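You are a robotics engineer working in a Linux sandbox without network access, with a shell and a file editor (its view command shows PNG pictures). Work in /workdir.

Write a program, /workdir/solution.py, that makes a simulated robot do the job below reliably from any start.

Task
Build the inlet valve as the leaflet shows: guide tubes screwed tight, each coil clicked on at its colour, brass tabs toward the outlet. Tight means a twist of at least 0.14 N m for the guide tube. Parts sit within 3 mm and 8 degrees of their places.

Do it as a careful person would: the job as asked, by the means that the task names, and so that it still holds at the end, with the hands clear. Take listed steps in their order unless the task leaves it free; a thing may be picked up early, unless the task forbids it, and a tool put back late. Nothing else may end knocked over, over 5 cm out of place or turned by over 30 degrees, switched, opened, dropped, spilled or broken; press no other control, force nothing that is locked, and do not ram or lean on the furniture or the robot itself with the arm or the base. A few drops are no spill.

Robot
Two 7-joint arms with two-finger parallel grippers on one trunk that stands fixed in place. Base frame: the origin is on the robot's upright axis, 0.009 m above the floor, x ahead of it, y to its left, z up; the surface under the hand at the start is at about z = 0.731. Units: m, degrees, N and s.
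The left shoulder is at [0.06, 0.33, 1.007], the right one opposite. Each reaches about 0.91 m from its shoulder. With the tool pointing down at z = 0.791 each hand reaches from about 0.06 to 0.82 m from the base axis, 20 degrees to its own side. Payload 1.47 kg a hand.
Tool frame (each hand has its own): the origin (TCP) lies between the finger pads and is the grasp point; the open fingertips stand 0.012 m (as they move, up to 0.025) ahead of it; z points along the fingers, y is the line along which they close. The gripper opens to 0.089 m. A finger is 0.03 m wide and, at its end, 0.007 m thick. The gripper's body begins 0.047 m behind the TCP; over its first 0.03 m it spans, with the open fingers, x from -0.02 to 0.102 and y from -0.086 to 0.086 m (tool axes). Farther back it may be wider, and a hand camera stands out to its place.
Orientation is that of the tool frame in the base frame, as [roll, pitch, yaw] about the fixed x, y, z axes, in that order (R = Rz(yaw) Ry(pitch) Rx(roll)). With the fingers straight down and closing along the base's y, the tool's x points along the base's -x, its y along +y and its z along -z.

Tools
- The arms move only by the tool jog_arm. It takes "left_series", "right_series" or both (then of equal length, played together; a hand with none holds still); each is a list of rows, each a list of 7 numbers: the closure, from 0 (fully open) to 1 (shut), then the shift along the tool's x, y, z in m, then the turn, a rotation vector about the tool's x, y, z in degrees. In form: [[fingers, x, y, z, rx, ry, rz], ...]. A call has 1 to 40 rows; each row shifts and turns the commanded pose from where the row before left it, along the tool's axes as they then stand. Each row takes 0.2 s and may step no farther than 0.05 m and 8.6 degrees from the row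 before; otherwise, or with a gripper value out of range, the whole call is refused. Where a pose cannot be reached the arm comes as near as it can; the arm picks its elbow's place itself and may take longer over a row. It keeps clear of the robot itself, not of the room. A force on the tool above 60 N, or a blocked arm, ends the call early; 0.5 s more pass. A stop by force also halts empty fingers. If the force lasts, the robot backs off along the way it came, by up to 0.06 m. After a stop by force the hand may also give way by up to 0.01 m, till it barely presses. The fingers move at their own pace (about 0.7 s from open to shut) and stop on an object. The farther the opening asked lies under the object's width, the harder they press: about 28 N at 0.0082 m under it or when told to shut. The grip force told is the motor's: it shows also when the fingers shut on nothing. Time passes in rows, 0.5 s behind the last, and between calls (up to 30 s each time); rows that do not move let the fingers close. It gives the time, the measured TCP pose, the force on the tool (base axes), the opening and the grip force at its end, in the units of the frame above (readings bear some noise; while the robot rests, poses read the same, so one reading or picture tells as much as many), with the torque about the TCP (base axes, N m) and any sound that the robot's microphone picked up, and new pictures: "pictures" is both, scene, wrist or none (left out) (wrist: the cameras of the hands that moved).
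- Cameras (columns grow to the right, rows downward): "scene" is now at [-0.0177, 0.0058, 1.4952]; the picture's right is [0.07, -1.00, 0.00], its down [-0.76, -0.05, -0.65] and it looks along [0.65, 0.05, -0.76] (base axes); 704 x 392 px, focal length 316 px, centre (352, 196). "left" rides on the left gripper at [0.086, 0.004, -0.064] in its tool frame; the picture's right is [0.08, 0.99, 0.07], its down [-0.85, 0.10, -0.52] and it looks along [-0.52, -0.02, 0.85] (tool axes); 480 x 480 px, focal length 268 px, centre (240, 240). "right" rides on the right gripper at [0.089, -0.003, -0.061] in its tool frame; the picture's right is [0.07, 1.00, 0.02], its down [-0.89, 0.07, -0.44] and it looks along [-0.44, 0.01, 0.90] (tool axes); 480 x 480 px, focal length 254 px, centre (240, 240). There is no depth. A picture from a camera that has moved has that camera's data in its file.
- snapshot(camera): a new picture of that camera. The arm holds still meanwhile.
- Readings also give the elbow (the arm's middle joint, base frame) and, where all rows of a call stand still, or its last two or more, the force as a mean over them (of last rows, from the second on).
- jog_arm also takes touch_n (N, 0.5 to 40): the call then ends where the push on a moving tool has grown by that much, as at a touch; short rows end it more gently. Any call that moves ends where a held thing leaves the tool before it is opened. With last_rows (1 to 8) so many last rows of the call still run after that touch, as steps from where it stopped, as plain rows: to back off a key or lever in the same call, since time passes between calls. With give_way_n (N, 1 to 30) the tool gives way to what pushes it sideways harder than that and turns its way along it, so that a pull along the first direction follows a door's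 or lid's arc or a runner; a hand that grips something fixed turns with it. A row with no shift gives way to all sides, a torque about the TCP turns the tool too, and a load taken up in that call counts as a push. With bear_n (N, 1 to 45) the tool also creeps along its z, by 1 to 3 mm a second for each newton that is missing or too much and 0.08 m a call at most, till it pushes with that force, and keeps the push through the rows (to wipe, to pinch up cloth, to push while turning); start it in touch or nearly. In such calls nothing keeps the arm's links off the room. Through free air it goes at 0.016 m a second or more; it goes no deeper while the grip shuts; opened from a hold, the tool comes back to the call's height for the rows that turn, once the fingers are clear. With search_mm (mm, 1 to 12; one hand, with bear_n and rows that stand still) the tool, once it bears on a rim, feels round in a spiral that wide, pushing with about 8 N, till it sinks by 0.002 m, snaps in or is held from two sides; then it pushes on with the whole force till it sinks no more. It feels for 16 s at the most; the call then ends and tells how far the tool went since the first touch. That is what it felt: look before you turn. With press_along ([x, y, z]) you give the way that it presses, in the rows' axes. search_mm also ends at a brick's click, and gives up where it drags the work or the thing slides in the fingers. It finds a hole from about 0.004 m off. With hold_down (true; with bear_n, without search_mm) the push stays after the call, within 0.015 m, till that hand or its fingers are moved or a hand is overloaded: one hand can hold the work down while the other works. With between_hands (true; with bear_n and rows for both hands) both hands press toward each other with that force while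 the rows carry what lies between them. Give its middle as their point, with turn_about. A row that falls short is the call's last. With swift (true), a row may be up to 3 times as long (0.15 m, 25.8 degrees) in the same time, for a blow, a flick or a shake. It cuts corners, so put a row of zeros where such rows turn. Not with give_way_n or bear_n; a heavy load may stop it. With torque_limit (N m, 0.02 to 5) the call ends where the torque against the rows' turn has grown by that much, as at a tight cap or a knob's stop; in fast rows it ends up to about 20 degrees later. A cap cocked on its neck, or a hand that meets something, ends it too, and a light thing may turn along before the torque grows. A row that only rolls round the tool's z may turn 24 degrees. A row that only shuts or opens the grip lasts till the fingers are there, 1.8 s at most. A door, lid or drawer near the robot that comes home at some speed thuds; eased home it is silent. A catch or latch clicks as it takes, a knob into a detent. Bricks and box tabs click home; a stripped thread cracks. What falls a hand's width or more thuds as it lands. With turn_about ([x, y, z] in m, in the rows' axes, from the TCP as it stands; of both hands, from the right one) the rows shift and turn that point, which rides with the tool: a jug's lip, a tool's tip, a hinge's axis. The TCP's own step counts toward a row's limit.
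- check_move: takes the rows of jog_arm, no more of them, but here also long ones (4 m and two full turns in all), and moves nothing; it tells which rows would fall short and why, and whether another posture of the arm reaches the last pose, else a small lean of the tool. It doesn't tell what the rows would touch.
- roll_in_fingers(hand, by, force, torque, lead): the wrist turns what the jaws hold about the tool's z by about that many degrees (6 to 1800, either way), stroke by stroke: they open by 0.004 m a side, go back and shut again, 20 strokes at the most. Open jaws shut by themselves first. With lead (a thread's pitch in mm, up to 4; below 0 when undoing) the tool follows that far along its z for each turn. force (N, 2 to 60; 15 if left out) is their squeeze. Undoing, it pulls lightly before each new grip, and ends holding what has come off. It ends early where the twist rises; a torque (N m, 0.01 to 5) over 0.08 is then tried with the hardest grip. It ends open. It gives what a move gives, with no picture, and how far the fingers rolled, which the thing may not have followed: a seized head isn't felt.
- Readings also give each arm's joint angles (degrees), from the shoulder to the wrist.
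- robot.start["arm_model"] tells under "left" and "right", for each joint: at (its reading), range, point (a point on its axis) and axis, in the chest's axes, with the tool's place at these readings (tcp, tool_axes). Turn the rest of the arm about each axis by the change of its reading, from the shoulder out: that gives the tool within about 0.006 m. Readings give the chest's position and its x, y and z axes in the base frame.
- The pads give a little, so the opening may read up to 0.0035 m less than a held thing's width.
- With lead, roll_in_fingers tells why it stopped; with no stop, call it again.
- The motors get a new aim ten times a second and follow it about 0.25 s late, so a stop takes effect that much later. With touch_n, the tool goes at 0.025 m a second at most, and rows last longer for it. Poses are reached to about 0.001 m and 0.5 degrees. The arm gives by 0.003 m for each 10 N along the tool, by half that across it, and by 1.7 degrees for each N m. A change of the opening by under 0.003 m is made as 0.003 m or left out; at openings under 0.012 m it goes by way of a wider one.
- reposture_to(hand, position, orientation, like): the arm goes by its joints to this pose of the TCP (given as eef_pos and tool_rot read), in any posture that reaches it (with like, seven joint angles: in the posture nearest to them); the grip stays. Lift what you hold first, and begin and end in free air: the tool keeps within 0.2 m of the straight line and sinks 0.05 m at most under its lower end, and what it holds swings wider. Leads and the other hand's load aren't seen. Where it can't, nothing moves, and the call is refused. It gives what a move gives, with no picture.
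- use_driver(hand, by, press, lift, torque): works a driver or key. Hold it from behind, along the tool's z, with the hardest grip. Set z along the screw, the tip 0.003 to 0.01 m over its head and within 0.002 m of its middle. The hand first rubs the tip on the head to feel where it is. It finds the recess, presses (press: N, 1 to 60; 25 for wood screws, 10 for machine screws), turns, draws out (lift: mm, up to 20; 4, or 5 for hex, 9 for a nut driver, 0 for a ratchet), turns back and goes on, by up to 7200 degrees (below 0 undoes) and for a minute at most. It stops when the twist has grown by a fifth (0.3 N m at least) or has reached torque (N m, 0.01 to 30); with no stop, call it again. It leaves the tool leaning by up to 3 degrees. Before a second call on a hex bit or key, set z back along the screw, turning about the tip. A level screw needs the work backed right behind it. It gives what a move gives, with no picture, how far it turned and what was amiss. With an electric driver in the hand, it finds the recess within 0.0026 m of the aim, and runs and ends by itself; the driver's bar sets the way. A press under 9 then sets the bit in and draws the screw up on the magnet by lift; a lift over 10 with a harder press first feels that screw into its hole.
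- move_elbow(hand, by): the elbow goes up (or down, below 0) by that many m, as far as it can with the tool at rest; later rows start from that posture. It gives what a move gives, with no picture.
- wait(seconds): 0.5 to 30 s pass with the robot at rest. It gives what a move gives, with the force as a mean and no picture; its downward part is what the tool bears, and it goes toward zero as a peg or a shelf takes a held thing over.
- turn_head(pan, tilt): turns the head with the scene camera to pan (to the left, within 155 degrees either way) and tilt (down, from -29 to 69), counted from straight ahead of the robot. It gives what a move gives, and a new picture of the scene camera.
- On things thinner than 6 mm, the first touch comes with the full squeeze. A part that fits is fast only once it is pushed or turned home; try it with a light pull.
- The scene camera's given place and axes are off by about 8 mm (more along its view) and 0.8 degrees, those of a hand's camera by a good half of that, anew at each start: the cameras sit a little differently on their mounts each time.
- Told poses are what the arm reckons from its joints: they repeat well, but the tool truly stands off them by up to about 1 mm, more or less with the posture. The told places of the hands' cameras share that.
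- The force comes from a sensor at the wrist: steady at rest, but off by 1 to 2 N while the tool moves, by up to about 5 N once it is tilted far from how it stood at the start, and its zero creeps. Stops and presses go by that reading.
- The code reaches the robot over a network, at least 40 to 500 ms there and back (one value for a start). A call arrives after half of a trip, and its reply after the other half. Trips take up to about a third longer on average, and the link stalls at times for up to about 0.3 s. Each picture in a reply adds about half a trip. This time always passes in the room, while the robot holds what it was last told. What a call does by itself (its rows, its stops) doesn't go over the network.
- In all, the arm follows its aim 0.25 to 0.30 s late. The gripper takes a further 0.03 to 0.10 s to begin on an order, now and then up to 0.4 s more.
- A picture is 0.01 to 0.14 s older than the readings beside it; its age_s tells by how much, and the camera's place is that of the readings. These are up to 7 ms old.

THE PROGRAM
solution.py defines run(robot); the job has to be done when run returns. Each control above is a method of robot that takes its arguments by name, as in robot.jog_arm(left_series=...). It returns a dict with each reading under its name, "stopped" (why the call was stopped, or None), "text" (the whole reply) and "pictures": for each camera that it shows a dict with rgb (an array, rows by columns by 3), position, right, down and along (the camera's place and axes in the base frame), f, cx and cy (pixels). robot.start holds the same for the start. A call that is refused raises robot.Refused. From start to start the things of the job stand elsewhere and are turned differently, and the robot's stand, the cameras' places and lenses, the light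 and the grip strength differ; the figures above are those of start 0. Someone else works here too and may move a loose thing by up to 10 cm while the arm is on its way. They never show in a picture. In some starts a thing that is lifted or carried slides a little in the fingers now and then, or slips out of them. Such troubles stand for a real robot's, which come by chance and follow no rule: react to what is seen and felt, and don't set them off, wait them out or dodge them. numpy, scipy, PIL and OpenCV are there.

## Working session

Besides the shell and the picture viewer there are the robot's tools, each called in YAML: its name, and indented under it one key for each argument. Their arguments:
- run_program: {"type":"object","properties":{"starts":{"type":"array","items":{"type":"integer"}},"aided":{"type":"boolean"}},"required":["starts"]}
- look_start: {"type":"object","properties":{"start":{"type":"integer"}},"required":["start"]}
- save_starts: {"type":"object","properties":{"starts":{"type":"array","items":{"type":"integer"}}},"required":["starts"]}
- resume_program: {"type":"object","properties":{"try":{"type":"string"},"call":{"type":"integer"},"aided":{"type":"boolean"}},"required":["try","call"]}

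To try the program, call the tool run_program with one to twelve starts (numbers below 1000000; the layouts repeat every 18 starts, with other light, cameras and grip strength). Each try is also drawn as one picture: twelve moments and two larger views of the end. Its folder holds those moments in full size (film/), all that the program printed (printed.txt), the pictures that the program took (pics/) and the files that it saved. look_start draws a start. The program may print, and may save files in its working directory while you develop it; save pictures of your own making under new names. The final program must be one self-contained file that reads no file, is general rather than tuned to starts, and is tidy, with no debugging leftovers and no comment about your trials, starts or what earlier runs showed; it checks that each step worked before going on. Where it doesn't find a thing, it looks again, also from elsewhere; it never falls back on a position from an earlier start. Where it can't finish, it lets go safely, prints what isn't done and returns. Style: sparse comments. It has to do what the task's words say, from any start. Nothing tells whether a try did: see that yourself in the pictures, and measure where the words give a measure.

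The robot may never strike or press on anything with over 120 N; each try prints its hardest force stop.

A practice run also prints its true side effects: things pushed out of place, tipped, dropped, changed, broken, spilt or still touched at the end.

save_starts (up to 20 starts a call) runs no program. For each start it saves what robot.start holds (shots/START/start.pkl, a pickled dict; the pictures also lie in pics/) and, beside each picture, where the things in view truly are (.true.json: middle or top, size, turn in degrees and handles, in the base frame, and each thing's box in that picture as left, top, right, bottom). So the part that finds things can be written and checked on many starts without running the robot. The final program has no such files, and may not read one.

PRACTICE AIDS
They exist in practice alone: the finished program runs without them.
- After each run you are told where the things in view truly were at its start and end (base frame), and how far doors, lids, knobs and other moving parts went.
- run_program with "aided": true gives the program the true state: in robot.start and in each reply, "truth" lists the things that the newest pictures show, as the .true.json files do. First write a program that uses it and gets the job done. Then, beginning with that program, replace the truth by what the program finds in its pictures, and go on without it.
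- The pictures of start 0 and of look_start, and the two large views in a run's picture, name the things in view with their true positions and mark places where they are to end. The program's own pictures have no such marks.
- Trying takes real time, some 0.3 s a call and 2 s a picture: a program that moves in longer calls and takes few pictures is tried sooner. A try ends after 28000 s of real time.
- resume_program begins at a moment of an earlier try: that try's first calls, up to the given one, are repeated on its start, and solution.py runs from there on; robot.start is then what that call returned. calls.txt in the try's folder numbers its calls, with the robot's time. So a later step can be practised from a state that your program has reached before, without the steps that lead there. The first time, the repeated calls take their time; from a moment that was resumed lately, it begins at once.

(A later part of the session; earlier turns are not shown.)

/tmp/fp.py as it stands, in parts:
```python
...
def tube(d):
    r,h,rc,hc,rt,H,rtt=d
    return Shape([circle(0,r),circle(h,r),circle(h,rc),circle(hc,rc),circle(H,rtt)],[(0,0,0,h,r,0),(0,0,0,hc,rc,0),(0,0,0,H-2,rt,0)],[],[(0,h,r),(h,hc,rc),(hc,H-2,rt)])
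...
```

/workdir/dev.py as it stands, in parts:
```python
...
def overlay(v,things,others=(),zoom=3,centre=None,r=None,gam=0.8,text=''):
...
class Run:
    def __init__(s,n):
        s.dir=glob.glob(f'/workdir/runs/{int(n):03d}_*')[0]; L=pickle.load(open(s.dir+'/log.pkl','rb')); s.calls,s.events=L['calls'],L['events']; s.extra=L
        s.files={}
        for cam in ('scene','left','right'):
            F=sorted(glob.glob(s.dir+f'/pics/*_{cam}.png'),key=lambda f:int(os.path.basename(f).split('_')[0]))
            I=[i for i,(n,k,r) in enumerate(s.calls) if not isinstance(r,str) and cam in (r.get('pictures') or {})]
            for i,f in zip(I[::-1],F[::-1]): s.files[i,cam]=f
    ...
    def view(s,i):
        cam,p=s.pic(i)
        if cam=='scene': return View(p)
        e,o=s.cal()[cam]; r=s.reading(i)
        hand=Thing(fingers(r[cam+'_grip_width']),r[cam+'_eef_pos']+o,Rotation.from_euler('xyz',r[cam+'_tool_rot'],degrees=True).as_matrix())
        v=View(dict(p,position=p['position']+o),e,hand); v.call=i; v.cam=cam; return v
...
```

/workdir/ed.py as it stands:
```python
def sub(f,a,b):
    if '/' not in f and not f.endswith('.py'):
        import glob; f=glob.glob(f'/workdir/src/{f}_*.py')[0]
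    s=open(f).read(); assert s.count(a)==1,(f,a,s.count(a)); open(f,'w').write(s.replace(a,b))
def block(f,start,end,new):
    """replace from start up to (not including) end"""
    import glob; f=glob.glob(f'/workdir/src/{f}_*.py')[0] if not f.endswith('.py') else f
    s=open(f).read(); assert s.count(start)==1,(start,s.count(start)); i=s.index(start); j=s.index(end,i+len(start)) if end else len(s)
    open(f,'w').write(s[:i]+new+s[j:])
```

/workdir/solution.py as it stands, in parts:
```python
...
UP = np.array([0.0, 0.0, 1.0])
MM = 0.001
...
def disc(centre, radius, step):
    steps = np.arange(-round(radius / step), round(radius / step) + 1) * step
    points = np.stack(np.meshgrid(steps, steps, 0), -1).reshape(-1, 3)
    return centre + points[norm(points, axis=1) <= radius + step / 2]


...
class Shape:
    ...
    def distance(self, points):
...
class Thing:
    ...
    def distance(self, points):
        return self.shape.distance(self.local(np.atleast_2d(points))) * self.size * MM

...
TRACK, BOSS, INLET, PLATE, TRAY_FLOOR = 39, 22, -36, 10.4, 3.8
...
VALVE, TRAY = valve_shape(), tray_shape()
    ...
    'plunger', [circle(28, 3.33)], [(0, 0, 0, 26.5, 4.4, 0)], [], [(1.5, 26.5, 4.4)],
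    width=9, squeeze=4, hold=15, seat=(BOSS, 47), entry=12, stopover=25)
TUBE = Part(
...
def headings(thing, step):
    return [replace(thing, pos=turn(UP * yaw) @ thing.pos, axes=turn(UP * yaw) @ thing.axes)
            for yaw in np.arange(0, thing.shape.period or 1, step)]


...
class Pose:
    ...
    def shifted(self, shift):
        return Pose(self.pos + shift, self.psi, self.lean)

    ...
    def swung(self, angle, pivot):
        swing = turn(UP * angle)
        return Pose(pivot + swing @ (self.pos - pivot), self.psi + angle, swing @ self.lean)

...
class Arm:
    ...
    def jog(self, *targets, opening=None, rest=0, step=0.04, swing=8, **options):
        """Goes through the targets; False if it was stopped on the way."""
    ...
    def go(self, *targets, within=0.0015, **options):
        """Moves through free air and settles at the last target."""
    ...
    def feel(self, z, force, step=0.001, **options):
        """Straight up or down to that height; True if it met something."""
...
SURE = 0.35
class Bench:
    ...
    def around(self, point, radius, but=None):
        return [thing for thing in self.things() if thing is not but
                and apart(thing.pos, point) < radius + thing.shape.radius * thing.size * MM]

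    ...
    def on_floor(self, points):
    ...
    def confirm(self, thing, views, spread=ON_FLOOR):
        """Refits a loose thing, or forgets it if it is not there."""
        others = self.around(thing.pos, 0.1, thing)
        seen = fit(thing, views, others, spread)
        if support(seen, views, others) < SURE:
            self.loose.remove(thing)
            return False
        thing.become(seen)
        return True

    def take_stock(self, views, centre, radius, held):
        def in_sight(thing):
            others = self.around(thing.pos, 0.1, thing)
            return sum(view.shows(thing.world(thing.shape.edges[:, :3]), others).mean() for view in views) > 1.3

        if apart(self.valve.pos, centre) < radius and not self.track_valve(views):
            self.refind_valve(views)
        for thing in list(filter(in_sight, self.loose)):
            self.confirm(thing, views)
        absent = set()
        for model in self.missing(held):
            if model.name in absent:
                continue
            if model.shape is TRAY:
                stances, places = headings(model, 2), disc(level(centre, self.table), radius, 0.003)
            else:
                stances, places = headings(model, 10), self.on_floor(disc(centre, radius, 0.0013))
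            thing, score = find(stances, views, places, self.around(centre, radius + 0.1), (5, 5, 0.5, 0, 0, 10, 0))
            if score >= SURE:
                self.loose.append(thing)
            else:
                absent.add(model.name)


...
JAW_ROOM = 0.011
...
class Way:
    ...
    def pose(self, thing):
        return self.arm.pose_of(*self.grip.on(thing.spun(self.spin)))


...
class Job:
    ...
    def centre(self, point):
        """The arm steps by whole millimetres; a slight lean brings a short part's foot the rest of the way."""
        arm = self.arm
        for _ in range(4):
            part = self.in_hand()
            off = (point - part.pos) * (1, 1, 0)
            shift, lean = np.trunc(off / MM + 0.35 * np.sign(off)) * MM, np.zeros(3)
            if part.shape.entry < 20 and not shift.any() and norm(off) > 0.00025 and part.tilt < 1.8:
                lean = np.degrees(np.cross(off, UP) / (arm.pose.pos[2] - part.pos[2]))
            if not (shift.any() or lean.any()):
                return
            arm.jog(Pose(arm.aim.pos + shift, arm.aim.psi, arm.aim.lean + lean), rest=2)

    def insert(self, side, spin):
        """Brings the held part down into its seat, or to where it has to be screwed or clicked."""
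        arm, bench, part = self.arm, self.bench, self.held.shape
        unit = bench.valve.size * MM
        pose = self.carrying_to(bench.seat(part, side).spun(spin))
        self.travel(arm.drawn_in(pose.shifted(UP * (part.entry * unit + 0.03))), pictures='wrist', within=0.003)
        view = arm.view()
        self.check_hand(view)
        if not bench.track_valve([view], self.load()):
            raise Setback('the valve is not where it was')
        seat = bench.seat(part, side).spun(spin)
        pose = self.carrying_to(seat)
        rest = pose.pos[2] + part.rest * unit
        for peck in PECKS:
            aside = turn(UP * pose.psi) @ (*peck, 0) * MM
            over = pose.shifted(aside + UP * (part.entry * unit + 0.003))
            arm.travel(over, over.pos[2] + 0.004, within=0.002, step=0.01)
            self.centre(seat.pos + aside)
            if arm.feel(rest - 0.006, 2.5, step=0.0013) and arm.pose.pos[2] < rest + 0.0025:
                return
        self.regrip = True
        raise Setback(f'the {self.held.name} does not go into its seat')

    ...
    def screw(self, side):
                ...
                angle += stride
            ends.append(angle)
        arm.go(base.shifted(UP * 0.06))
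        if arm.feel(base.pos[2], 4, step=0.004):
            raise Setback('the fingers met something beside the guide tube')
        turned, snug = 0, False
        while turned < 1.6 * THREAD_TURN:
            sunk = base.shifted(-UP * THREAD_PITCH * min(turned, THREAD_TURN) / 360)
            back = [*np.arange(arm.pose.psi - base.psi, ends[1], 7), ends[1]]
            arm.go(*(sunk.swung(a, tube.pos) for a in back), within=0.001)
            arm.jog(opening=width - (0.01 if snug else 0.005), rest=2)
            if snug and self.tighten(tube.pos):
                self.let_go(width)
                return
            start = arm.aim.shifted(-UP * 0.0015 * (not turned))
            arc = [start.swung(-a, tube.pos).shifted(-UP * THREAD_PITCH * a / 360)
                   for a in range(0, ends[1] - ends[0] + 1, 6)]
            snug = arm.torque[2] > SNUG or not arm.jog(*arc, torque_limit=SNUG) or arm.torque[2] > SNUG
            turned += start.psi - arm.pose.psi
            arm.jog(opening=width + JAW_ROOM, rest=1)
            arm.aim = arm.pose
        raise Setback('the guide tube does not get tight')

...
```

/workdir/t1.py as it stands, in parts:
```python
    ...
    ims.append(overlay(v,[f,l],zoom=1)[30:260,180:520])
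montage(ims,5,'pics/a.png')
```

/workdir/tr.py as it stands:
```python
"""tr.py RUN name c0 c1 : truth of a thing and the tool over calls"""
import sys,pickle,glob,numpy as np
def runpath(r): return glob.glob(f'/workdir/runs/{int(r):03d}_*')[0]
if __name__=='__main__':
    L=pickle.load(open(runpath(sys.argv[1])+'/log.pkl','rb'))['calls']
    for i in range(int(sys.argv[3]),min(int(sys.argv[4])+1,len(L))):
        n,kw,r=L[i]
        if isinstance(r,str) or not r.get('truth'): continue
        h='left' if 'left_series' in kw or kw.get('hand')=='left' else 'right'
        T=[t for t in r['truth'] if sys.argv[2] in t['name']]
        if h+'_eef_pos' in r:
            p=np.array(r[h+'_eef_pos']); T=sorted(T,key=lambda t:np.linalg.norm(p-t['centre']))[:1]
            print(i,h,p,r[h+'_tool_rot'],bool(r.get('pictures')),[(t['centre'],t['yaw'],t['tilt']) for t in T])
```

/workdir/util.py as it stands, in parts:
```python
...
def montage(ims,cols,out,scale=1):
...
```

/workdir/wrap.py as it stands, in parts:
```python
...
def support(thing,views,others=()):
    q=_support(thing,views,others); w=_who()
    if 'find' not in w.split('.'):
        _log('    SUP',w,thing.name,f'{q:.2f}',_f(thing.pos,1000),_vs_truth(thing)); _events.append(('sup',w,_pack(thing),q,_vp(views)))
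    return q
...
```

View /workdir/runs/017_start2/film.png

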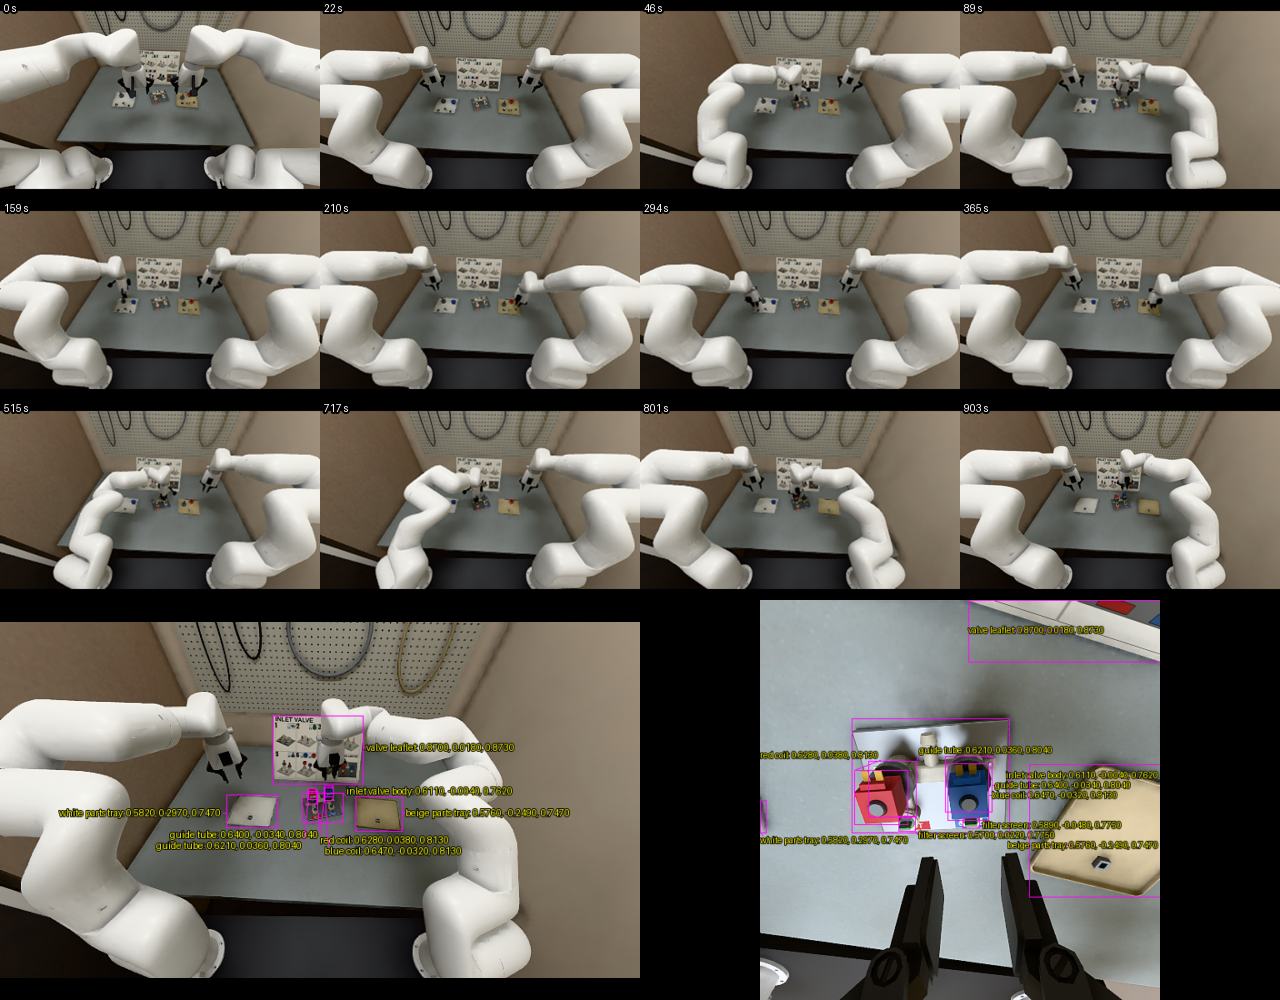

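```bash
cd /workdir && grep -h -E "plunger" runs/017_start23/out.txt runs/017_start2/out.txt | grep -E "FIND|SUP" | cut -c1-150; python - <<'EOF'
from ed import *
sub('dev.py',"s.dir=glob.glob(f'/workdir/runs/{int(n):03d}_*')[0]","s.dir=glob.glob(f'/workdir/runs/{int(n):03d}_start{st}')[0] if not isinstance(n,str) else n")
sub('dev.py',"def __init__(s,n):","def __init__(s,n,st='*'):")
from dev import *
R=Run(17,23); ims=[]
for k,w,t,q,V in R.events:
    if t and t[0]=='plunger':
        for c,_,_ in V:
            v=R.view(c); T=[x for x in R.calls[c][2]['truth'] if x['name']=='plunger']
            if not T or any(c==d for d,_ in ims): continue
            x=min(T,key=lambda x:norm(v.hand.pos-x['centre']))
            ims.append((c,overlay(v,[],zoom=3,centre=x['centre'],r=36,gam=1,text=str(c))))
montage([i for _,i in ims][:24],8,'pics/a.png')
EOF
```

```text
    FIND scan.take_stock plunger 0.59 [580.1 -233.3 737.8] tilt 0 s 1.021 dT [0.1 0.7 0.1] 0.3s
    FIND scan.take_stock plunger 0.48 [679.5 -310.4 737.8] tilt 0 s 1.021 dT [99.5 -76.4 0.1] 0.3s
    SUP pick.confirm plunger 0.30 [580.3 -233.2 737.8] dT [0.3 -0.2 0.1]
    FIND search.scan.take_stock plunger 0.46 [580.1 -233.6 737.9] tilt 0 s 1.021 dT [0.1 -0.6 0.2] 0.3s
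    SUP pick.confirm plunger 0.36 [580.1 -233.5 737.9] dT [0.1 -0.5 0.2]
    SUP pick.confirm plunger 0.60 [579.7 -233.6 737.9] dT [-0.3 -0.6 0.2]
    SUP mount.check_seat plunger 0.45 [645.8 -19.4 781.8] dT [-0.8 -0.4 -1.9]
    FIND scan.take_stock plunger 0.45 [531.7 -263.6 744.7] tilt 0 s 0.923 dT [0.7 0.4 0.6] 0.3s
    FIND scan.take_stock plunger 0.25 [605.2 -271.4 744.4] tilt 0 s 0.923 dT [74.2 -7.4 0.3] 0.3s
    FIND scan.take_stock plunger 0.61 [524.8 284.1 744.7] tilt 0 s 0.923 dT [-0.2 0.1 0.6] 0.3s
    SUP pick.confirm plunger 0.64 [525.4 284.1 744.7] dT [0.4 0.1 0.6]
    SUP pick.confirm plunger 0.52 [525.6 283.6 744.7] dT [0.6 -0.4 0.6]
    SUP mount.check_seat plunger 0.43 [639.9 -34.5 784.2] dT [-0.6 -0.1 -1.9]
    SUP pick.confirm plunger 0.45 [531.8 -263.9 744.7] dT [0.8 0.1 0.6]
    SUP pick.confirm plunger 0.52 [531.5 -263.9 744.7] dT [0.5 0.1 0.6]
    SUP mount.check_seat plunger 0.31 [621.2 35.4 784.1] dT [0.3 -0.6 -2.0]
```

View /workdir/pics/a.png

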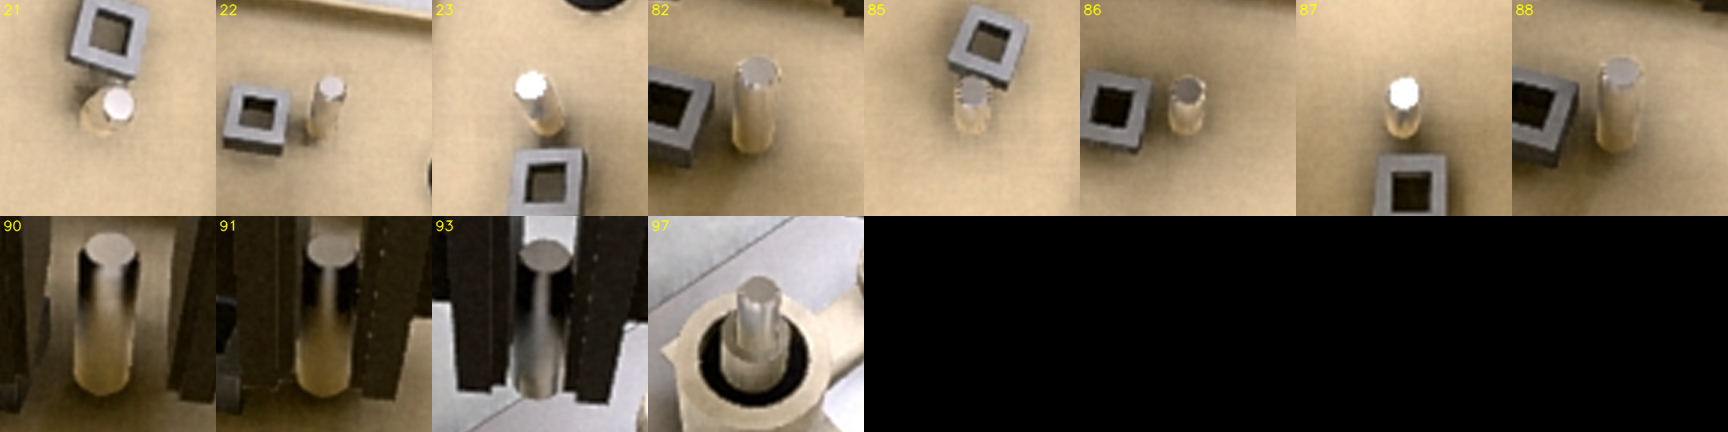

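```bash
cd /workdir && sed -n '82,110p' runs/017_start2/out.txt | sed 's/ j \[[^]]*\]//' | cut -c1-150; sed -n '145,156p' runs/017_start23/out.txt | sed 's/ j \[[^]]*\]//' | cut -c1-150; python tr.py 17 filter 0 0; grep -h -E "FIND scan" runs/017*/out.txt | awk '{print $3,$4,$5,$6}' | cut -c1-28| sort | tr '\n' ';'
```

```text
PLAN green filter screen right side -1 tilt 0 hold 12.5 cost 0.3 1.1 roll -49 70 0.1s
40 l pick.use.park.go 206.6 [578.8 326.8 961.0] F [0.1 0.4 0.0] Tz 0.01 w 14.7 0.0
41 r pick.go 209.7 [540.8 -302.8 831.9] F [0.4 0.3 0.0] Tz -0.01 w 14.3 0.1
    FIT pick.confirm green filter screen d [0.1 -0.5 0.0] [0.0 0.0 -1.4] 0.44 0.49 
    SUP pick.confirm green filter screen 0.49 [541.5 -304.7 745.0] dT [0.5 -0.7 1.0] -0.7
42 r pick.go 211.8 [540.8 -303.7 821.2] F [0.4 0.5 0.1] Tz 0.0 w 14.3 0.0
43 r pick.feel 215.3 [541.0 -303.7 779.8] F [0.5 0.4 0.3] Tz 0.0 w 14.3 0.0
    FIT pick.confirm green filter screen d [0.3 -0.5 0.0] [0.0 0.0 -0.6] 0.36 0.43 
    SUP pick.confirm green filter screen 0.43 [541.9 -305.3 745.0] dT [0.9 -1.3 1.0] -1.3
44 r pick 217.4 [541.1 -303.7 779.9] F [0.6 0.4 0.4] Tz -0.01 w 3.5 25.7
    FIT pick.check_hand green filter screen d [-1.5 -0.0 0.6] [-0.0 -1.7 0.0] 0.07 0.11 dT [-0.5 -0.1 0.3] 0.1
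45 r pick 219.3 [540.4 -303.7 820.5] F [0.2 0.5 -0.2] Tz -0.01 w 3.5 25.5
PLAN green filter screen right side -1 tilt 0 hold 12.5 cost 0.0 1.1 roll -51 70 0.1s
46 r mount.insert.go 225.6 [570.9 21.6 839.7] F [0.8 0.6 0.2] Tz -0.01 w 3.5 25.8
    FIT mount.insert.check_hand green filter screen d [-1.1 0.0 -0.4] [0.0 -1.9 0.0] 0.05 0.31 dT [-0.3 0.5 1.1] 0.3 Ttilt 1
    SUP mount.insert.track_valve valve body 0.84 [611.1 -4.4 740.7] dT [0.1 -0.4 0.4] -0.2
47 r mount.insert.go 228.4 [570.9 21.5 812.9] F [0.5 0.4 0.2] Tz 0.0 w 3.5 25.6
48 r mount.insert.go 230.2 [570.0 20.6 810.5] F [0.6 0.5 0.2] Tz 0.0 w 3.5 25.2
49 r mount.insert.centre 231.6 [570.4 20.1 810.4] F [0.8 0.4 0.1] Tz -0.01 w 3.5 25.8
50 r mount.insert.centre 233.0 [569.8 20.6 810.1] F [0.5 0.4 -0.1] Tz -0.01 w 3.5 25.5
51 r mount.insert.centre 234.4 [570.4 20.2 810.9] F [0.5 0.2 -0.1] Tz -0.01 w 3.5 25.4
52 r mount.insert.centre 235.7 [570.5 20.2 810.8] F [0.6 0.1 -0.3] Tz 0.0 w 3.5 25.3
53 r mount.insert.feel 238.4 [570.1 21.2 801.4] F [1.0 1.8 -0.2] Tz -0.01 w 3.5 25.3 stopped in row 10 (right hand): FORCE as
54 r mount.insert.go 240.8 [570.8 20.8 811.7] F [0.8 0.4 0.1] Tz 0.0 w 3.5 24.7
55 r mount.insert.centre 242.2 [569.4 21.1 811.5] F [0.5 0.5 0.0] Tz 0.0 w 3.5 25.4
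56 r mount.insert.centre 243.6 [569.2 21.0 811.4] F [0.7 0.6 0.0] Tz 0.0 w 3.5 25.8
57 r mount.insert.feel 246.9 [569.8 21.4 799.5] F [0.5 0.6 0.4] Tz 0.01 w 3.5 25.1 stopped in row 13 (right hand): FORCE as
INS green filter screen [0.2 1.1 0.8] dT [-0.2 1.0 0.6] -0.5 Ttilt 1
58 r mount.let_go 248.3 [569.8 21.3 799.5] F [0.6 0.5 -0.1] Tz 0.0 w 14.7 0.1
PLAN black diaphragm left side -1 tilt 0 hold 9.5 cost 0.0 0.0 roll 4 7 0.7s
72 l mount.insert.go 292.6 [667.6 56.3 846.7] F [0.3 -0.3 -0.7] Tz 0.0 w 10.0 8.5
    FIT mount.insert.check_hand black diaphragm d [-0.2 -0.1 0.5] [-0.0 2.8 0.0] 0.26 0.34 dT [0.6 -0.4 0.5]
    SUP mount.insert.track_valve valve body 0.80 [635.8 25.6 733.9] dT [-0.2 -0.4 -0.1] 0.2
73 l mount.insert.go 295.4 [667.4 56.0 820.0] F [0.1 -0.1 -0.8] Tz 0.0 w 10.0 9.1
74 l mount.insert.centre 296.8 [668.6 56.6 819.8] F [0.2 0.1 -0.5] Tz 0.01 w 10.0 8.5
75 l mount.insert.centre 298.1 [668.7 57.6 819.8] F [0.5 -0.3 -0.7] Tz 0.0 w 10.0 8.6
76 l mount.insert.centre 299.5 [668.4 56.7 819.6] F [0.4 -0.2 -1.0] Tz 0.0 w 10.0 8.4
77 l mount.insert.centre 300.9 [668.5 56.3 820.0] F [0.3 -0.2 -0.8] Tz 0.0 w 10.0 8.7
78 l mount.insert.feel 303.9 [668.9 56.2 809.9] F [0.4 -0.1 -0.1] Tz 0.01 w 10.0 9.2 stopped in row 11 (left hand): FORCE as 
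INS black diaphragm [0.4 -0.4 0.7] dT [1.3 -0.3 0.2] Ttilt 1
79 l mount.let_go 305.2 [668.9 56.3 809.8] F [0.2 0.0 -0.6] Tz 0.0 w 26.5 0.0
0 right [ 0.3597 -0.1539  1.0851] [180.0, 0.0, -180.0] True [([0.605, -0.299, 0.75], 91.0, 0)]
black diaphragm 0.00 0.1s;black diaphragm 0.00 0.1s;black diaphragm 0.79 [539.5;black diaphragm 0.81 [603.0;black diaphragm 0.82 [586.9;black diaphragm 0.83 [526.8;blue coil 0.00 1.9s;blue coil 0.65 [662.0;blue coil 0.71 [608.5;green filter screen 0.00;green filter screen 0.00;green filter screen 0.52;green filter screen 0.54;green filter screen 0.55;green filter screen 0.57;grey guide tube 0.14;grey guide tube 0.14;grey guide tube 0.50;grey guide tube 0.55;grey guide tube 0.62;grey guide tube 0.62;plunger 0.25 [605.2 -271.4;plunger 0.45 [531.7 -263.6;plunger 0.48 [679.5 -310.4;plunger 0.59 [580.1 -233.3;plunger 0.61 [524.8 284.1;red coil 0.00 1.6s;red coil 0.62 [622.3;red coil 0.67 [681.7;tray 0.26 [636.8 -253.7;tray 0.28 [583.1 -254.6;tray 0.77 [630.1 -249.3;tray 0.80 [576.1 -249.4;tray 0.80 [640.2 254.9;tray 0.87 [581.9 297.1;
```

```bash
cd /workdir && python - <<'EOF'
from ed import *
sub('b','seat=(BOSS, 47), entry=12,','seat=(BOSS, 48.8), entry=10.3,')
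sub('e','''                stances, places = headings(model, 10), self.on_floor(disc(centre, radius, 0.0013))
''','''                stances, places = headings(model, 10), self.on_floor(disc(centre, radius, 0.0013))
                for other in self.around(centre, radius):
                    if other.shape is not TRAY:
                        places = places[other.distance(places + UP * 0.006) > 0.004]
''')
sub('e','''        if support(seen, views, others) < SURE:
            self.loose''','''        if support(seen, views, others) < 0.22:
            self.loose''')
sub('g','''            if arm.feel(rest - 0.006, 2.5, step=0.0013) and arm.pose.pos[2] < rest + 0.0025:
                return
''','''            for force in (2.5, 6):
                if arm.feel(rest - 0.003 - force * MM, force, step=0.0013) and arm.pose.pos[2] < rest + 0.0018:
                    return
                if arm.pose.pos[2] > over.pos[2] - 0.0055:
                    break
''')
sub('g','np.trunc(off / MM + 0.35 * np.sign(off))','np.trunc(off / MM + 0.2 * np.sign(off))')
sub('g','''            back = [*np.arange(arm.pose.psi - base.psi, ends[1], 7), ends[1]]
            arm.go(*(sunk.swung(a, tube.pos) for a in back), within=0.001)
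''','''            back = [*np.arange(arm.pose.psi - base.psi, ends[1], 16), ends[1]]
            arm.go(*(sunk.swung(a, tube.pos) for a in back), within=0.0013, swing=24, swift=True)
''')
sub('g','''            start = arm.aim.shifted(-UP * 0.0015 * (not turned))
''','''            start = arm.aim.shifted(-UP * 0.001)
''')
sub('g','for a in range(0, ends[1] - ends[0] + 1, 6)]','for a in np.arange(0, ends[1] - ends[0] + 1, 7.8)]')
sub('g','''            arm.jog(opening=width + JAW_ROOM, rest=1)
            arm.aim = arm.pose
''','''            arm.jog(opening=width + JAW_ROOM, rest=1)
''')
EOF
cat src/*.py wrap.py > solution.py
```

```text
(no output)
```

run_program:
  starts: [108,109,111,112,114,115,116,117,121,123,124,125]
  aided: true

```text
start 108: the program ran to its end; ended at 857 s after 248 calls; force stops 0; side effects: none; picture: runs/018_start108/film.png
truly, at the start (base frame, m): inlet valve body middle [0.606, 0.064, 0.755], turned -100.0 degrees; diaphragm middle [0.627, 0.433, 0.745], turned -179.0 degrees; plunger middle [0.582, 0.373, 0.749], turned 21.0 degrees; filter screen middle [0.615, 0.307, 0.747], turned 84.0 degrees; diaphragm middle [0.592, -0.145, 0.745], turned -34.0 degrees; plunger middle [0.563, -0.2, 0.749], turned 34.0 degrees; filter screen middle [0.577, -0.257, 0.747], turned 93.0 degrees; guide tube middle [0.69, 0.415, 0.764], turned -147.0 degrees; red coil middle [0.69, -0.238, 0.75], turned -148.0 degrees; guide tube middle [0.642, -0.132, 0.764], turned 168.0 degrees; blue coil middle [0.707, 0.323, 0.75], turned 119.0 degrees; beige parts tray middle [0.637, -0.182, 0.738], turned -79.0 degrees; white parts tray middle [0.648, 0.382, 0.738], turned -90.0 degrees
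truly, at the end (base frame, m): inlet valve body middle [0.605, 0.064, 0.755], turned -100.0 degrees; filter screen middle [0.562, 0.031, 0.769], turned -100.0 degrees; filter screen middle [0.576, 0.109, 0.769], turned 79.0 degrees; guide tube middle [0.635, 0.099, 0.802], turned 173.0 degrees; red coil middle [0.643, 0.098, 0.812], turned -100.0 degrees; guide tube middle [0.62, 0.02, 0.802], turned -167.0 degrees; blue coil middle [0.628, 0.018, 0.812], turned -100.0 degrees; beige parts tray middle [0.637, -0.182, 0.738], turned -79.0 degrees; valve leaflet middle [0.922, 0.126, 0.855], turned -91.0 degrees; white parts tray middle [0.648, 0.382, 0.738], turned -90.0 degrees

start 109: the program ran to its end; ended at 956 s after 261 calls; force stops 0; side effects: none; picture: runs/018_start109/film.png
truly, at the start (base frame, m): inlet valve body middle [0.642, -0.012, 0.761], turned -35.0 degrees; diaphragm middle [0.535, 0.324, 0.751], turned -53.0 degrees; plunger middle [0.561, 0.227, 0.755], turned -106.0 degrees; filter screen middle [0.562, 0.178, 0.753], turned 147.0 degrees; diaphragm middle [0.597, -0.253, 0.751], turned -115.0 degrees; plunger middle [0.627, -0.306, 0.755], turned 171.0 degrees; filter screen middle [0.607, -0.377, 0.753], turned 1.0 degrees; guide tube middle [0.648, 0.286, 0.77], turned -101.0 degrees; red coil middle [0.703, -0.355, 0.756], turned 102.0 degrees; guide tube middle [0.682, -0.265, 0.77], turned -130.0 degrees; blue coil middle [0.627, 0.194, 0.756], turned 121.0 degrees; white parts tray middle [0.59, 0.246, 0.744], turned -86.0 degrees; beige parts tray middle [0.658, -0.306, 0.744], turned -84.0 degrees
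truly, at the end (base frame, m): inlet valve body middle [0.641, -0.013, 0.761], turned -35.0 degrees; filter screen middle [0.587, -0.02, 0.775], turned 145.0 degrees; filter screen middle [0.653, -0.065, 0.775], turned -35.0 degrees; guide tube middle [0.622, 0.029, 0.808], turned 11.0 degrees; red coil middle [0.626, 0.035, 0.817], turned -35.0 degrees; guide tube middle [0.687, -0.018, 0.808], turned 39.0 degrees; blue coil middle [0.692, -0.011, 0.817], turned -35.0 degrees; valve leaflet middle [0.874, 0.015, 0.859], turned -82.0 degrees; white parts tray middle [0.59, 0.246, 0.744], turned -86.0 degrees; beige parts tray middle [0.658, -0.306, 0.744], turned -84.0 degrees

start 111: the program ran to its end; ended at 955 s after 296 calls; force stops 0; side effects: none; picture: runs/018_start111/film.png
truly, at the start (base frame, m): inlet valve body middle [0.682, -0.101, 0.764], turned -96.0 degrees; diaphragm middle [0.668, 0.244, 0.754], turned 121.0 degrees; plunger middle [0.638, 0.202, 0.759], turned -70.0 degrees; filter screen middle [0.658, 0.127, 0.757], turned 153.0 degrees; diaphragm middle [0.623, -0.329, 0.754], turned -64.0 degrees; plunger middle [0.646, -0.419, 0.759], turned 28.0 degrees; filter screen middle [0.666, -0.461, 0.757], turned 172.0 degrees; guide tube middle [0.73, 0.253, 0.773], turned 79.0 degrees; red coil middle [0.737, -0.398, 0.76], turned -51.0 degrees; guide tube middle [0.667, -0.288, 0.773], turned 56.0 degrees; blue coil middle [0.746, 0.171, 0.76], turned -157.0 degrees; beige parts tray middle [0.678, -0.368, 0.748], turned -49.0 degrees
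truly, at the end (base frame, m): inlet valve body middle [0.682, -0.1, 0.764], turned -96.0 degrees; filter screen middle [0.643, -0.136, 0.778], turned -96.0 degrees; filter screen middle [0.65, -0.059, 0.778], turned -96.0 degrees; guide tube middle [0.708, -0.064, 0.81], turned 103.0 degrees; red coil middle [0.715, -0.064, 0.819], turned -95.0 degrees; guide tube middle [0.7, -0.141, 0.81], turned 141.0 degrees; blue coil middle [0.708, -0.142, 0.819], turned -96.0 degrees; white parts tray middle [0.704, 0.202, 0.748], turned -97.0 degrees; valve leaflet middle [0.972, -0.125, 0.872], turned -97.0 degrees; beige parts tray middle [0.678, -0.368, 0.748], turned -49.0 degrees

start 112: the program ran to its end; ended at 1320 s after 426 calls; force stops 0; side effects: none; picture: runs/018_start112/film.png
truly, at the start (base frame, m): inlet valve body middle [0.687, -0.02, 0.758], turned -105.0 degrees; diaphragm middle [0.696, 0.389, 0.748], turned 101.0 degrees; filter screen middle [0.648, 0.239, 0.75], turned 136.0 degrees; diaphragm middle [0.663, -0.244, 0.748], turned 160.0 degrees; plunger middle [0.654, -0.316, 0.752], turned 126.0 degrees; filter screen middle [0.665, -0.357, 0.75], turned -157.0 degrees; guide tube middle [0.78, 0.343, 0.767], turned 138.0 degrees; red coil middle [0.728, -0.349, 0.753], turned -43.0 degrees; guide tube middle [0.749, -0.256, 0.767], turned -140.0 degrees; blue coil middle [0.717, 0.252, 0.753], turned 55.0 degrees; white parts tray middle [0.721, 0.299, 0.741], turned -113.0 degrees
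truly, at the end (base frame, m): inlet valve body middle [0.685, -0.019, 0.758], turned -106.0 degrees; filter screen middle [0.66, 0.03, 0.772], turned 74.0 degrees; filter screen middle [0.639, -0.047, 0.772], turned -106.0 degrees; guide tube middle [0.718, 0.013, 0.805], turned 156.0 degrees; red coil middle [0.725, 0.011, 0.814], turned -106.0 degrees; guide tube middle [0.695, -0.064, 0.805], turned -61.0 degrees; blue coil middle [0.703, -0.066, 0.814], turned -106.0 degrees; white parts tray middle [0.722, 0.299, 0.741], turned -113.0 degrees; valve leaflet middle [0.952, -0.06, 0.856], turned -92.0 degrees; beige parts tray middle [0.701, -0.317, 0.741], turned -91.0 degrees

start 114: the program ran to its end; ended at 412 s after 118 calls; force stops 0; side effects: none; picture: runs/018_start114/film.png
truly, at the start (base frame, m): inlet valve body middle [0.628, 0.124, 0.757], turned -81.0 degrees; diaphragm middle [0.574, 0.463, 0.747], turned 2.0 degrees; plunger middle [0.549, 0.396, 0.751], turned 68.0 degrees; filter screen middle [0.552, 0.351, 0.749], turned 80.0 degrees; diaphragm middle [0.62, -0.096, 0.747], turned -174.0 degrees; plunger middle [0.555, -0.156, 0.751], turned -174.0 degrees; filter screen middle [0.528, -0.23, 0.749], turned 96.0 degrees; guide tube middle [0.672, 0.451, 0.765], turned 98.0 degrees; red coil middle [0.63, 0.34, 0.752], turned -172.0 degrees; guide tube middle [0.671, -0.183, 0.765], turned 163.0 degrees; blue coil middle [0.624, -0.258, 0.752], turned -1.0 degrees; beige parts tray middle [0.618, -0.186, 0.74], turned -122.0 degrees; white parts tray middle [0.619, 0.399, 0.74], turned -100.0 degrees
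truly, at the end (base frame, m): inlet valve body middle [0.628, 0.124, 0.757], turned -81.0 degrees; diaphragm middle [0.655, 0.089, 0.783], turned -43.0 degrees; plunger middle [0.656, 0.089, 0.796], turned 32.0 degrees; filter screen middle [0.599, 0.08, 0.77], turned -81.0 degrees; diaphragm middle [0.644, 0.166, 0.783], turned 166.0 degrees; plunger middle [0.555, -0.156, 0.751], turned -174.0 degrees; filter screen middle [0.587, 0.157, 0.77], turned 99.0 degrees; red coil middle [0.63, 0.339, 0.752], turned -172.0 degrees; guide tube middle [0.671, -0.183, 0.765], turned 163.0 degrees; blue coil middle [0.624, -0.258, 0.752], turned -1.0 degrees; beige parts tray middle [0.618, -0.186, 0.74], turned -122.0 degrees; valve leaflet middle [0.914, 0.042, 0.864], turned -100.0 degrees

start 115: the program ran to its end; ended at 501 s after 144 calls; force stops 0; side effects: none; picture: runs/018_start115/film.png
truly, at the start (base frame, m): inlet valve body middle [0.638, -0.129, 0.755], turned -65.0 degrees; diaphragm middle [0.563, 0.218, 0.745], turned -17.0 degrees; plunger middle [0.566, 0.164, 0.75], turned 164.0 degrees; filter screen middle [0.592, 0.117, 0.748], turned 132.0 degrees; diaphragm middle [0.534, -0.302, 0.745], turned 31.0 degrees; plunger middle [0.527, -0.372, 0.75], turned 134.0 degrees; filter screen middle [0.523, -0.398, 0.748], turned -130.0 degrees; guide tube middle [0.647, 0.198, 0.764], turned 155.0 degrees; red coil middle [0.641, -0.395, 0.751], turned 140.0 degrees; guide tube middle [0.642, -0.322, 0.764], turned 62.0 degrees; blue coil middle [0.672, 0.103, 0.751], turned -64.0 degrees; beige parts tray middle [0.588, -0.352, 0.739], turned -97.0 degrees; white parts tray middle [0.627, 0.165, 0.739], turned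 -87.0 degrees
truly, at the end (base frame, m): inlet valve body middle [0.638, -0.129, 0.755], turned -65.0 degrees; diaphragm middle [0.674, -0.155, 0.781], turned -90.0 degrees; plunger middle [0.566, 0.164, 0.75], turned 164.0 degrees; filter screen middle [0.589, -0.11, 0.769], turned 115.0 degrees; diaphragm middle [0.641, -0.085, 0.781], turned 48.0 degrees; guide tube middle [0.647, 0.198, 0.764], turned 155.0 degrees; blue coil middle [0.672, 0.103, 0.751], turned -64.0 degrees; white parts tray middle [0.627, 0.165, 0.739], turned -87.0 degrees; valve leaflet middle [0.883, -0.084, 0.86], turned -104.0 degrees

start 116: the program ran to its end; ended at 851 s after 212 calls; force stops 0; side effects: none; picture: runs/018_start116/film.png
truly, at the start (base frame, m): inlet valve body middle [0.614, 0.133, 0.763], turned -108.0 degrees; diaphragm middle [0.478, 0.423, 0.753], turned -61.0 degrees; plunger middle [0.528, 0.344, 0.757], turned 169.0 degrees; filter screen middle [0.526, 0.316, 0.755], turned 133.0 degrees; diaphragm middle [0.602, -0.14, 0.753], turned -12.0 degrees; plunger middle [0.563, -0.193, 0.757], turned 101.0 degrees; filter screen middle [0.523, -0.229, 0.755], turned 63.0 degrees; guide tube middle [0.585, 0.448, 0.772], turned -111.0 degrees; red coil middle [0.63, 0.375, 0.758], turned 131.0 degrees; guide tube middle [0.674, -0.207, 0.772], turned 124.0 degrees; blue coil middle [0.63, -0.262, 0.758], turned 111.0 degrees; white parts tray middle [0.567, 0.39, 0.746], turned -63.0 degrees; beige parts tray middle [0.611, -0.212, 0.746], turned -128.0 degrees
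truly, at the end (base frame, m): inlet valve body middle [0.614, 0.133, 0.763], turned -108.0 degrees; diaphragm middle [0.648, 0.165, 0.791], turned -94.0 degrees; plunger middle [0.561, 0.343, 0.747], turned 144.0 degrees; filter screen middle [0.59, 0.184, 0.778], turned -108.0 degrees; diaphragm middle [0.623, 0.087, 0.791], turned 17.0 degrees; plunger middle [0.624, 0.087, 0.805], turned 128.0 degrees; filter screen middle [0.565, 0.106, 0.778], turned 72.0 degrees; guide tube middle [0.585, 0.448, 0.772], turned -111.0 degrees; red coil middle [0.63, 0.375, 0.758], turned 131.0 degrees; guide tube middle [0.674, -0.207, 0.772], turned 124.0 degrees; blue coil middle [0.63, -0.262, 0.758], turned 111.0 degrees; beige parts tray middle [0.611, -0.212, 0.746], turned -128.0 degrees; white parts tray middle [0.567, 0.391, 0.746], turned -63.0 degrees; valve leaflet middle [0.879, 0.087, 0.863], turned -89.0 degrees

start 117: the program ran to its end; ended at 406 s after 113 calls; force stops 0; side effects: none; picture: runs/018_start117/film.png
truly, at the start (base frame, m): inlet valve body middle [0.653, 0.105, 0.765], turned -82.0 degrees; diaphragm middle [0.607, 0.415, 0.756], turned 158.0 degrees; plunger middle [0.61, 0.381, 0.76], turned 169.0 degrees; filter screen middle [0.609, 0.323, 0.758], turned 143.0 degrees; diaphragm middle [0.591, -0.178, 0.756], turned -34.0 degrees; plunger middle [0.588, -0.245, 0.76], turned 28.0 degrees; filter screen middle [0.585, -0.296, 0.758], turned 133.0 degrees; guide tube middle [0.701, 0.413, 0.774], turned 100.0 degrees; red coil middle [0.697, 0.315, 0.761], turned 170.0 degrees; guide tube middle [0.695, -0.222, 0.774], turned -162.0 degrees; blue coil middle [0.636, -0.294, 0.761], turned 77.0 degrees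; beige parts tray middle [0.635, -0.24, 0.749], turned -106.0 degrees; white parts tray middle [0.649, 0.366, 0.749], turned -94.0 degrees
truly, at the end (base frame, m): inlet valve body middle [0.653, 0.105, 0.765], turned -82.0 degrees; diaphragm middle [0.68, 0.07, 0.791], turned 122.0 degrees; diaphragm middle [0.591, -0.178, 0.756], turned -34.0 degrees; plunger middle [0.588, -0.245, 0.76], turned 28.0 degrees; red coil middle [0.697, 0.315, 0.761], turned 170.0 degrees; guide tube middle [0.695, -0.222, 0.774], turned -162.0 degrees; blue coil middle [0.636, -0.294, 0.761], turned 77.0 degrees; beige parts tray middle [0.635, -0.24, 0.749], turned -106.0 degrees; valve leaflet middle [0.951, 0.026, 0.875], turned -83.0 degrees

start 121: the program ran to its end; ended at 1107 s after 337 calls; force stops 0; side effects: none; picture: runs/018_start121/film.png
truly, at the start (base frame, m): inlet valve body middle [0.69, -0.008, 0.755], turned -102.0 degrees; diaphragm middle [0.613, 0.307, 0.745], turned -16.0 degrees; plunger middle [0.603, 0.26, 0.75], turned 46.0 degrees; filter screen middle [0.57, 0.17, 0.748], turned -15.0 degrees; diaphragm middle [0.646, -0.284, 0.745], turned -169.0 degrees; plunger middle [0.675, -0.279, 0.75], turned -49.0 degrees; filter screen middle [0.712, -0.36, 0.748], turned -50.0 degrees; guide tube middle [0.705, 0.277, 0.763], turned -174.0 degrees; red coil middle [0.672, 0.203, 0.75], turned -165.0 degrees; guide tube middle [0.715, -0.235, 0.763], turned -156.0 degrees; blue coil middle [0.782, -0.276, 0.75], turned 37.0 degrees; beige parts tray middle [0.714, -0.28, 0.739], turned -55.0 degrees; white parts tray middle [0.648, 0.229, 0.739], turned -100.0 degrees
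truly, at the end (base frame, m): inlet valve body middle [0.689, -0.009, 0.755], turned -103.0 degrees; filter screen middle [0.665, 0.034, 0.767], turned -103.0 degrees; filter screen middle [0.648, -0.038, 0.767], turned 78.0 degrees; guide tube middle [0.718, 0.022, 0.797], turned -24.0 degrees; red coil middle [0.725, 0.02, 0.807], turned -103.0 degrees; guide tube middle [0.702, -0.05, 0.797], turned 26.0 degrees; blue coil middle [0.782, -0.276, 0.75], turned 37.0 degrees; valve leaflet middle [0.941, 0.053, 0.856], turned -76.0 degrees; white parts tray middle [0.648, 0.229, 0.739], turned -100.0 degrees; beige parts tray middle [0.714, -0.28, 0.739], turned -55.0 degrees

start 123: the program ran to its end; ended at 534 s after 142 calls; force stops 0; side effects: none; picture: runs/018_start123/film.png
truly, at the start (base frame, m): inlet valve body middle [0.661, 0.141, 0.77], turned -49.0 degrees; diaphragm middle [0.598, 0.456, 0.759], turned -13.0 degrees; plunger middle [0.601, 0.42, 0.764], turned 42.0 degrees; filter screen middle [0.632, 0.349, 0.762], turned 169.0 degrees; diaphragm middle [0.589, -0.133, 0.759], turned 31.0 degrees; plunger middle [0.654, -0.18, 0.764], turned 58.0 degrees; filter screen middle [0.683, -0.225, 0.762], turned -78.0 degrees; guide tube middle [0.683, 0.511, 0.779], turned -178.0 degrees; red coil middle [0.736, -0.183, 0.765], turned 164.0 degrees; guide tube middle [0.695, -0.073, 0.779], turned 173.0 degrees; blue coil middle [0.724, 0.4, 0.765], turned 102.0 degrees; white parts tray middle [0.658, 0.444, 0.753], turned -58.0 degrees
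truly, at the end (base frame, m): inlet valve body middle [0.661, 0.141, 0.77], turned -49.0 degrees; diaphragm middle [0.706, 0.125, 0.797], turned -43.0 degrees; plunger middle [0.601, 0.42, 0.764], turned 42.0 degrees; filter screen middle [0.659, 0.085, 0.784], turned 131.0 degrees; diaphragm middle [0.589, -0.133, 0.759], turned 31.0 degrees; plunger middle [0.654, -0.18, 0.764], turned 58.0 degrees; filter screen middle [0.606, 0.147, 0.784], turned -49.0 degrees; guide tube middle [0.683, 0.511, 0.779], turned -178.0 degrees; red coil middle [0.736, -0.183, 0.765], turned 164.0 degrees; guide tube middle [0.695, -0.073, 0.779], turned 173.0 degrees; blue coil middle [0.724, 0.4, 0.765], turned 102.0 degrees; beige parts tray middle [0.678, -0.169, 0.753], turned -60.0 degrees

start 124: the program ran to its end; ended at 266 s after 58 calls; force stops 0; side effects: none; picture: runs/018_start124/film.png
truly, at the start (base frame, m): inlet valve body middle [0.67, 0.185, 0.771], turned -52.0 degrees; diaphragm middle [0.591, 0.438, 0.761], turned 75.0 degrees; plunger middle [0.595, 0.394, 0.765], turned 56.0 degrees; filter screen middle [0.611, 0.354, 0.763], turned -116.0 degrees; diaphragm middle [0.666, 0.014, 0.761], turned -155.0 degrees; plunger middle [0.691, -0.052, 0.765], turned 71.0 degrees; filter screen middle [0.666, -0.131, 0.763], turned 69.0 degrees; guide tube middle [0.644, 0.48, 0.779], turned -3.0 degrees; red coil middle [0.76, -0.096, 0.766], turned 99.0 degrees; guide tube middle [0.756, -0.036, 0.779], turned -48.0 degrees; blue coil middle [0.69, 0.421, 0.766], turned 143.0 degrees; beige parts tray middle [0.722, -0.068, 0.754], turned -89.0 degrees
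truly, at the end (base frame, m): inlet valve body middle [0.67, 0.185, 0.771], turned -52.0 degrees; diaphragm middle [0.592, 0.438, 0.761], turned 75.0 degrees; plunger middle [0.595, 0.394, 0.765], turned 56.0 degrees; filter screen middle [0.611, 0.354, 0.763], turned -116.0 degrees; diaphragm middle [0.666, 0.014, 0.761], turned -155.0 degrees; plunger middle [0.691, -0.052, 0.765], turned 71.0 degrees; filter screen middle [0.666, -0.131, 0.763], turned 69.0 degrees; guide tube middle [0.644, 0.48, 0.779], turned -3.0 degrees; red coil middle [0.76, -0.096, 0.766], turned 99.0 degrees; guide tube middle [0.756, -0.036, 0.779], turned -48.0 degrees; blue coil middle [0.69, 0.421, 0.766], turned 143.0 degrees; white parts tray middle [0.648, 0.43, 0.754], turned -58.0 degrees; beige parts tray middle [0.722, -0.068, 0.754], turned -89.0 degrees; valve leaflet middle [0.972, 0.216, 0.872], turned -82.0 degrees

start 125: the program ran to its end; ended at 855 s after 255 calls; force stops 0; side effects: iv tube1 is still touched; picture: runs/018_start125/film.png
truly, at the start (base frame, m): inlet valve body middle [0.57, 0.037, 0.761], turned -38.0 degrees; diaphragm middle [0.554, 0.363, 0.751], turned -43.0 degrees; plunger middle [0.575, 0.273, 0.756], turned -96.0 degrees; filter screen middle [0.575, 0.243, 0.754], turned 163.0 degrees; diaphragm middle [0.593, -0.215, 0.751], turned 66.0 degrees; plunger middle [0.548, -0.263, 0.756], turned -147.0 degrees; filter screen middle [0.533, -0.309, 0.754], turned -136.0 degrees; guide tube middle [0.635, 0.333, 0.77], turned 108.0 degrees; red coil middle [0.64, 0.24, 0.757], turned 173.0 degrees; guide tube middle [0.644, -0.229, 0.77], turned -78.0 degrees; blue coil middle [0.614, -0.338, 0.757],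 turned -5.0 degrees; beige parts tray middle [0.606, -0.264, 0.744], turned -116.0 degrees; white parts tray middle [0.607, 0.292, 0.744], turned -84.0 degrees
truly, at the end (base frame, m): inlet valve body middle [0.558, 0.043, 0.761], turned -34.0 degrees; diaphragm middle [0.606, 0.039, 0.789], turned -60.0 degrees; filter screen middle [0.571, -0.011, 0.776], turned 147.0 degrees; plunger middle [0.606, 0.039, 0.803], turned -118.0 degrees; filter screen middle [0.503, 0.034, 0.776], turned 146.0 degrees; guide tube middle [0.537, 0.085, 0.815], turned 79.0 degrees; red coil middle [0.64, 0.24, 0.757], turned 173.0 degrees; guide tube middle [0.579, -0.286, 0.951], turned -133.0 degrees; blue coil middle [0.614, -0.338, 0.757], turned -5.0 degrees; beige parts tray middle [0.606, -0.264, 0.744], turned -116.0 degrees; white parts tray middle [0.607, 0.292, 0.744], turned -84.0 degrees; valve leaflet middle [0.858, 0.002, 0.861], turned -92.0 degrees
FAILED Refused('it found no way there; nothing moved')
```

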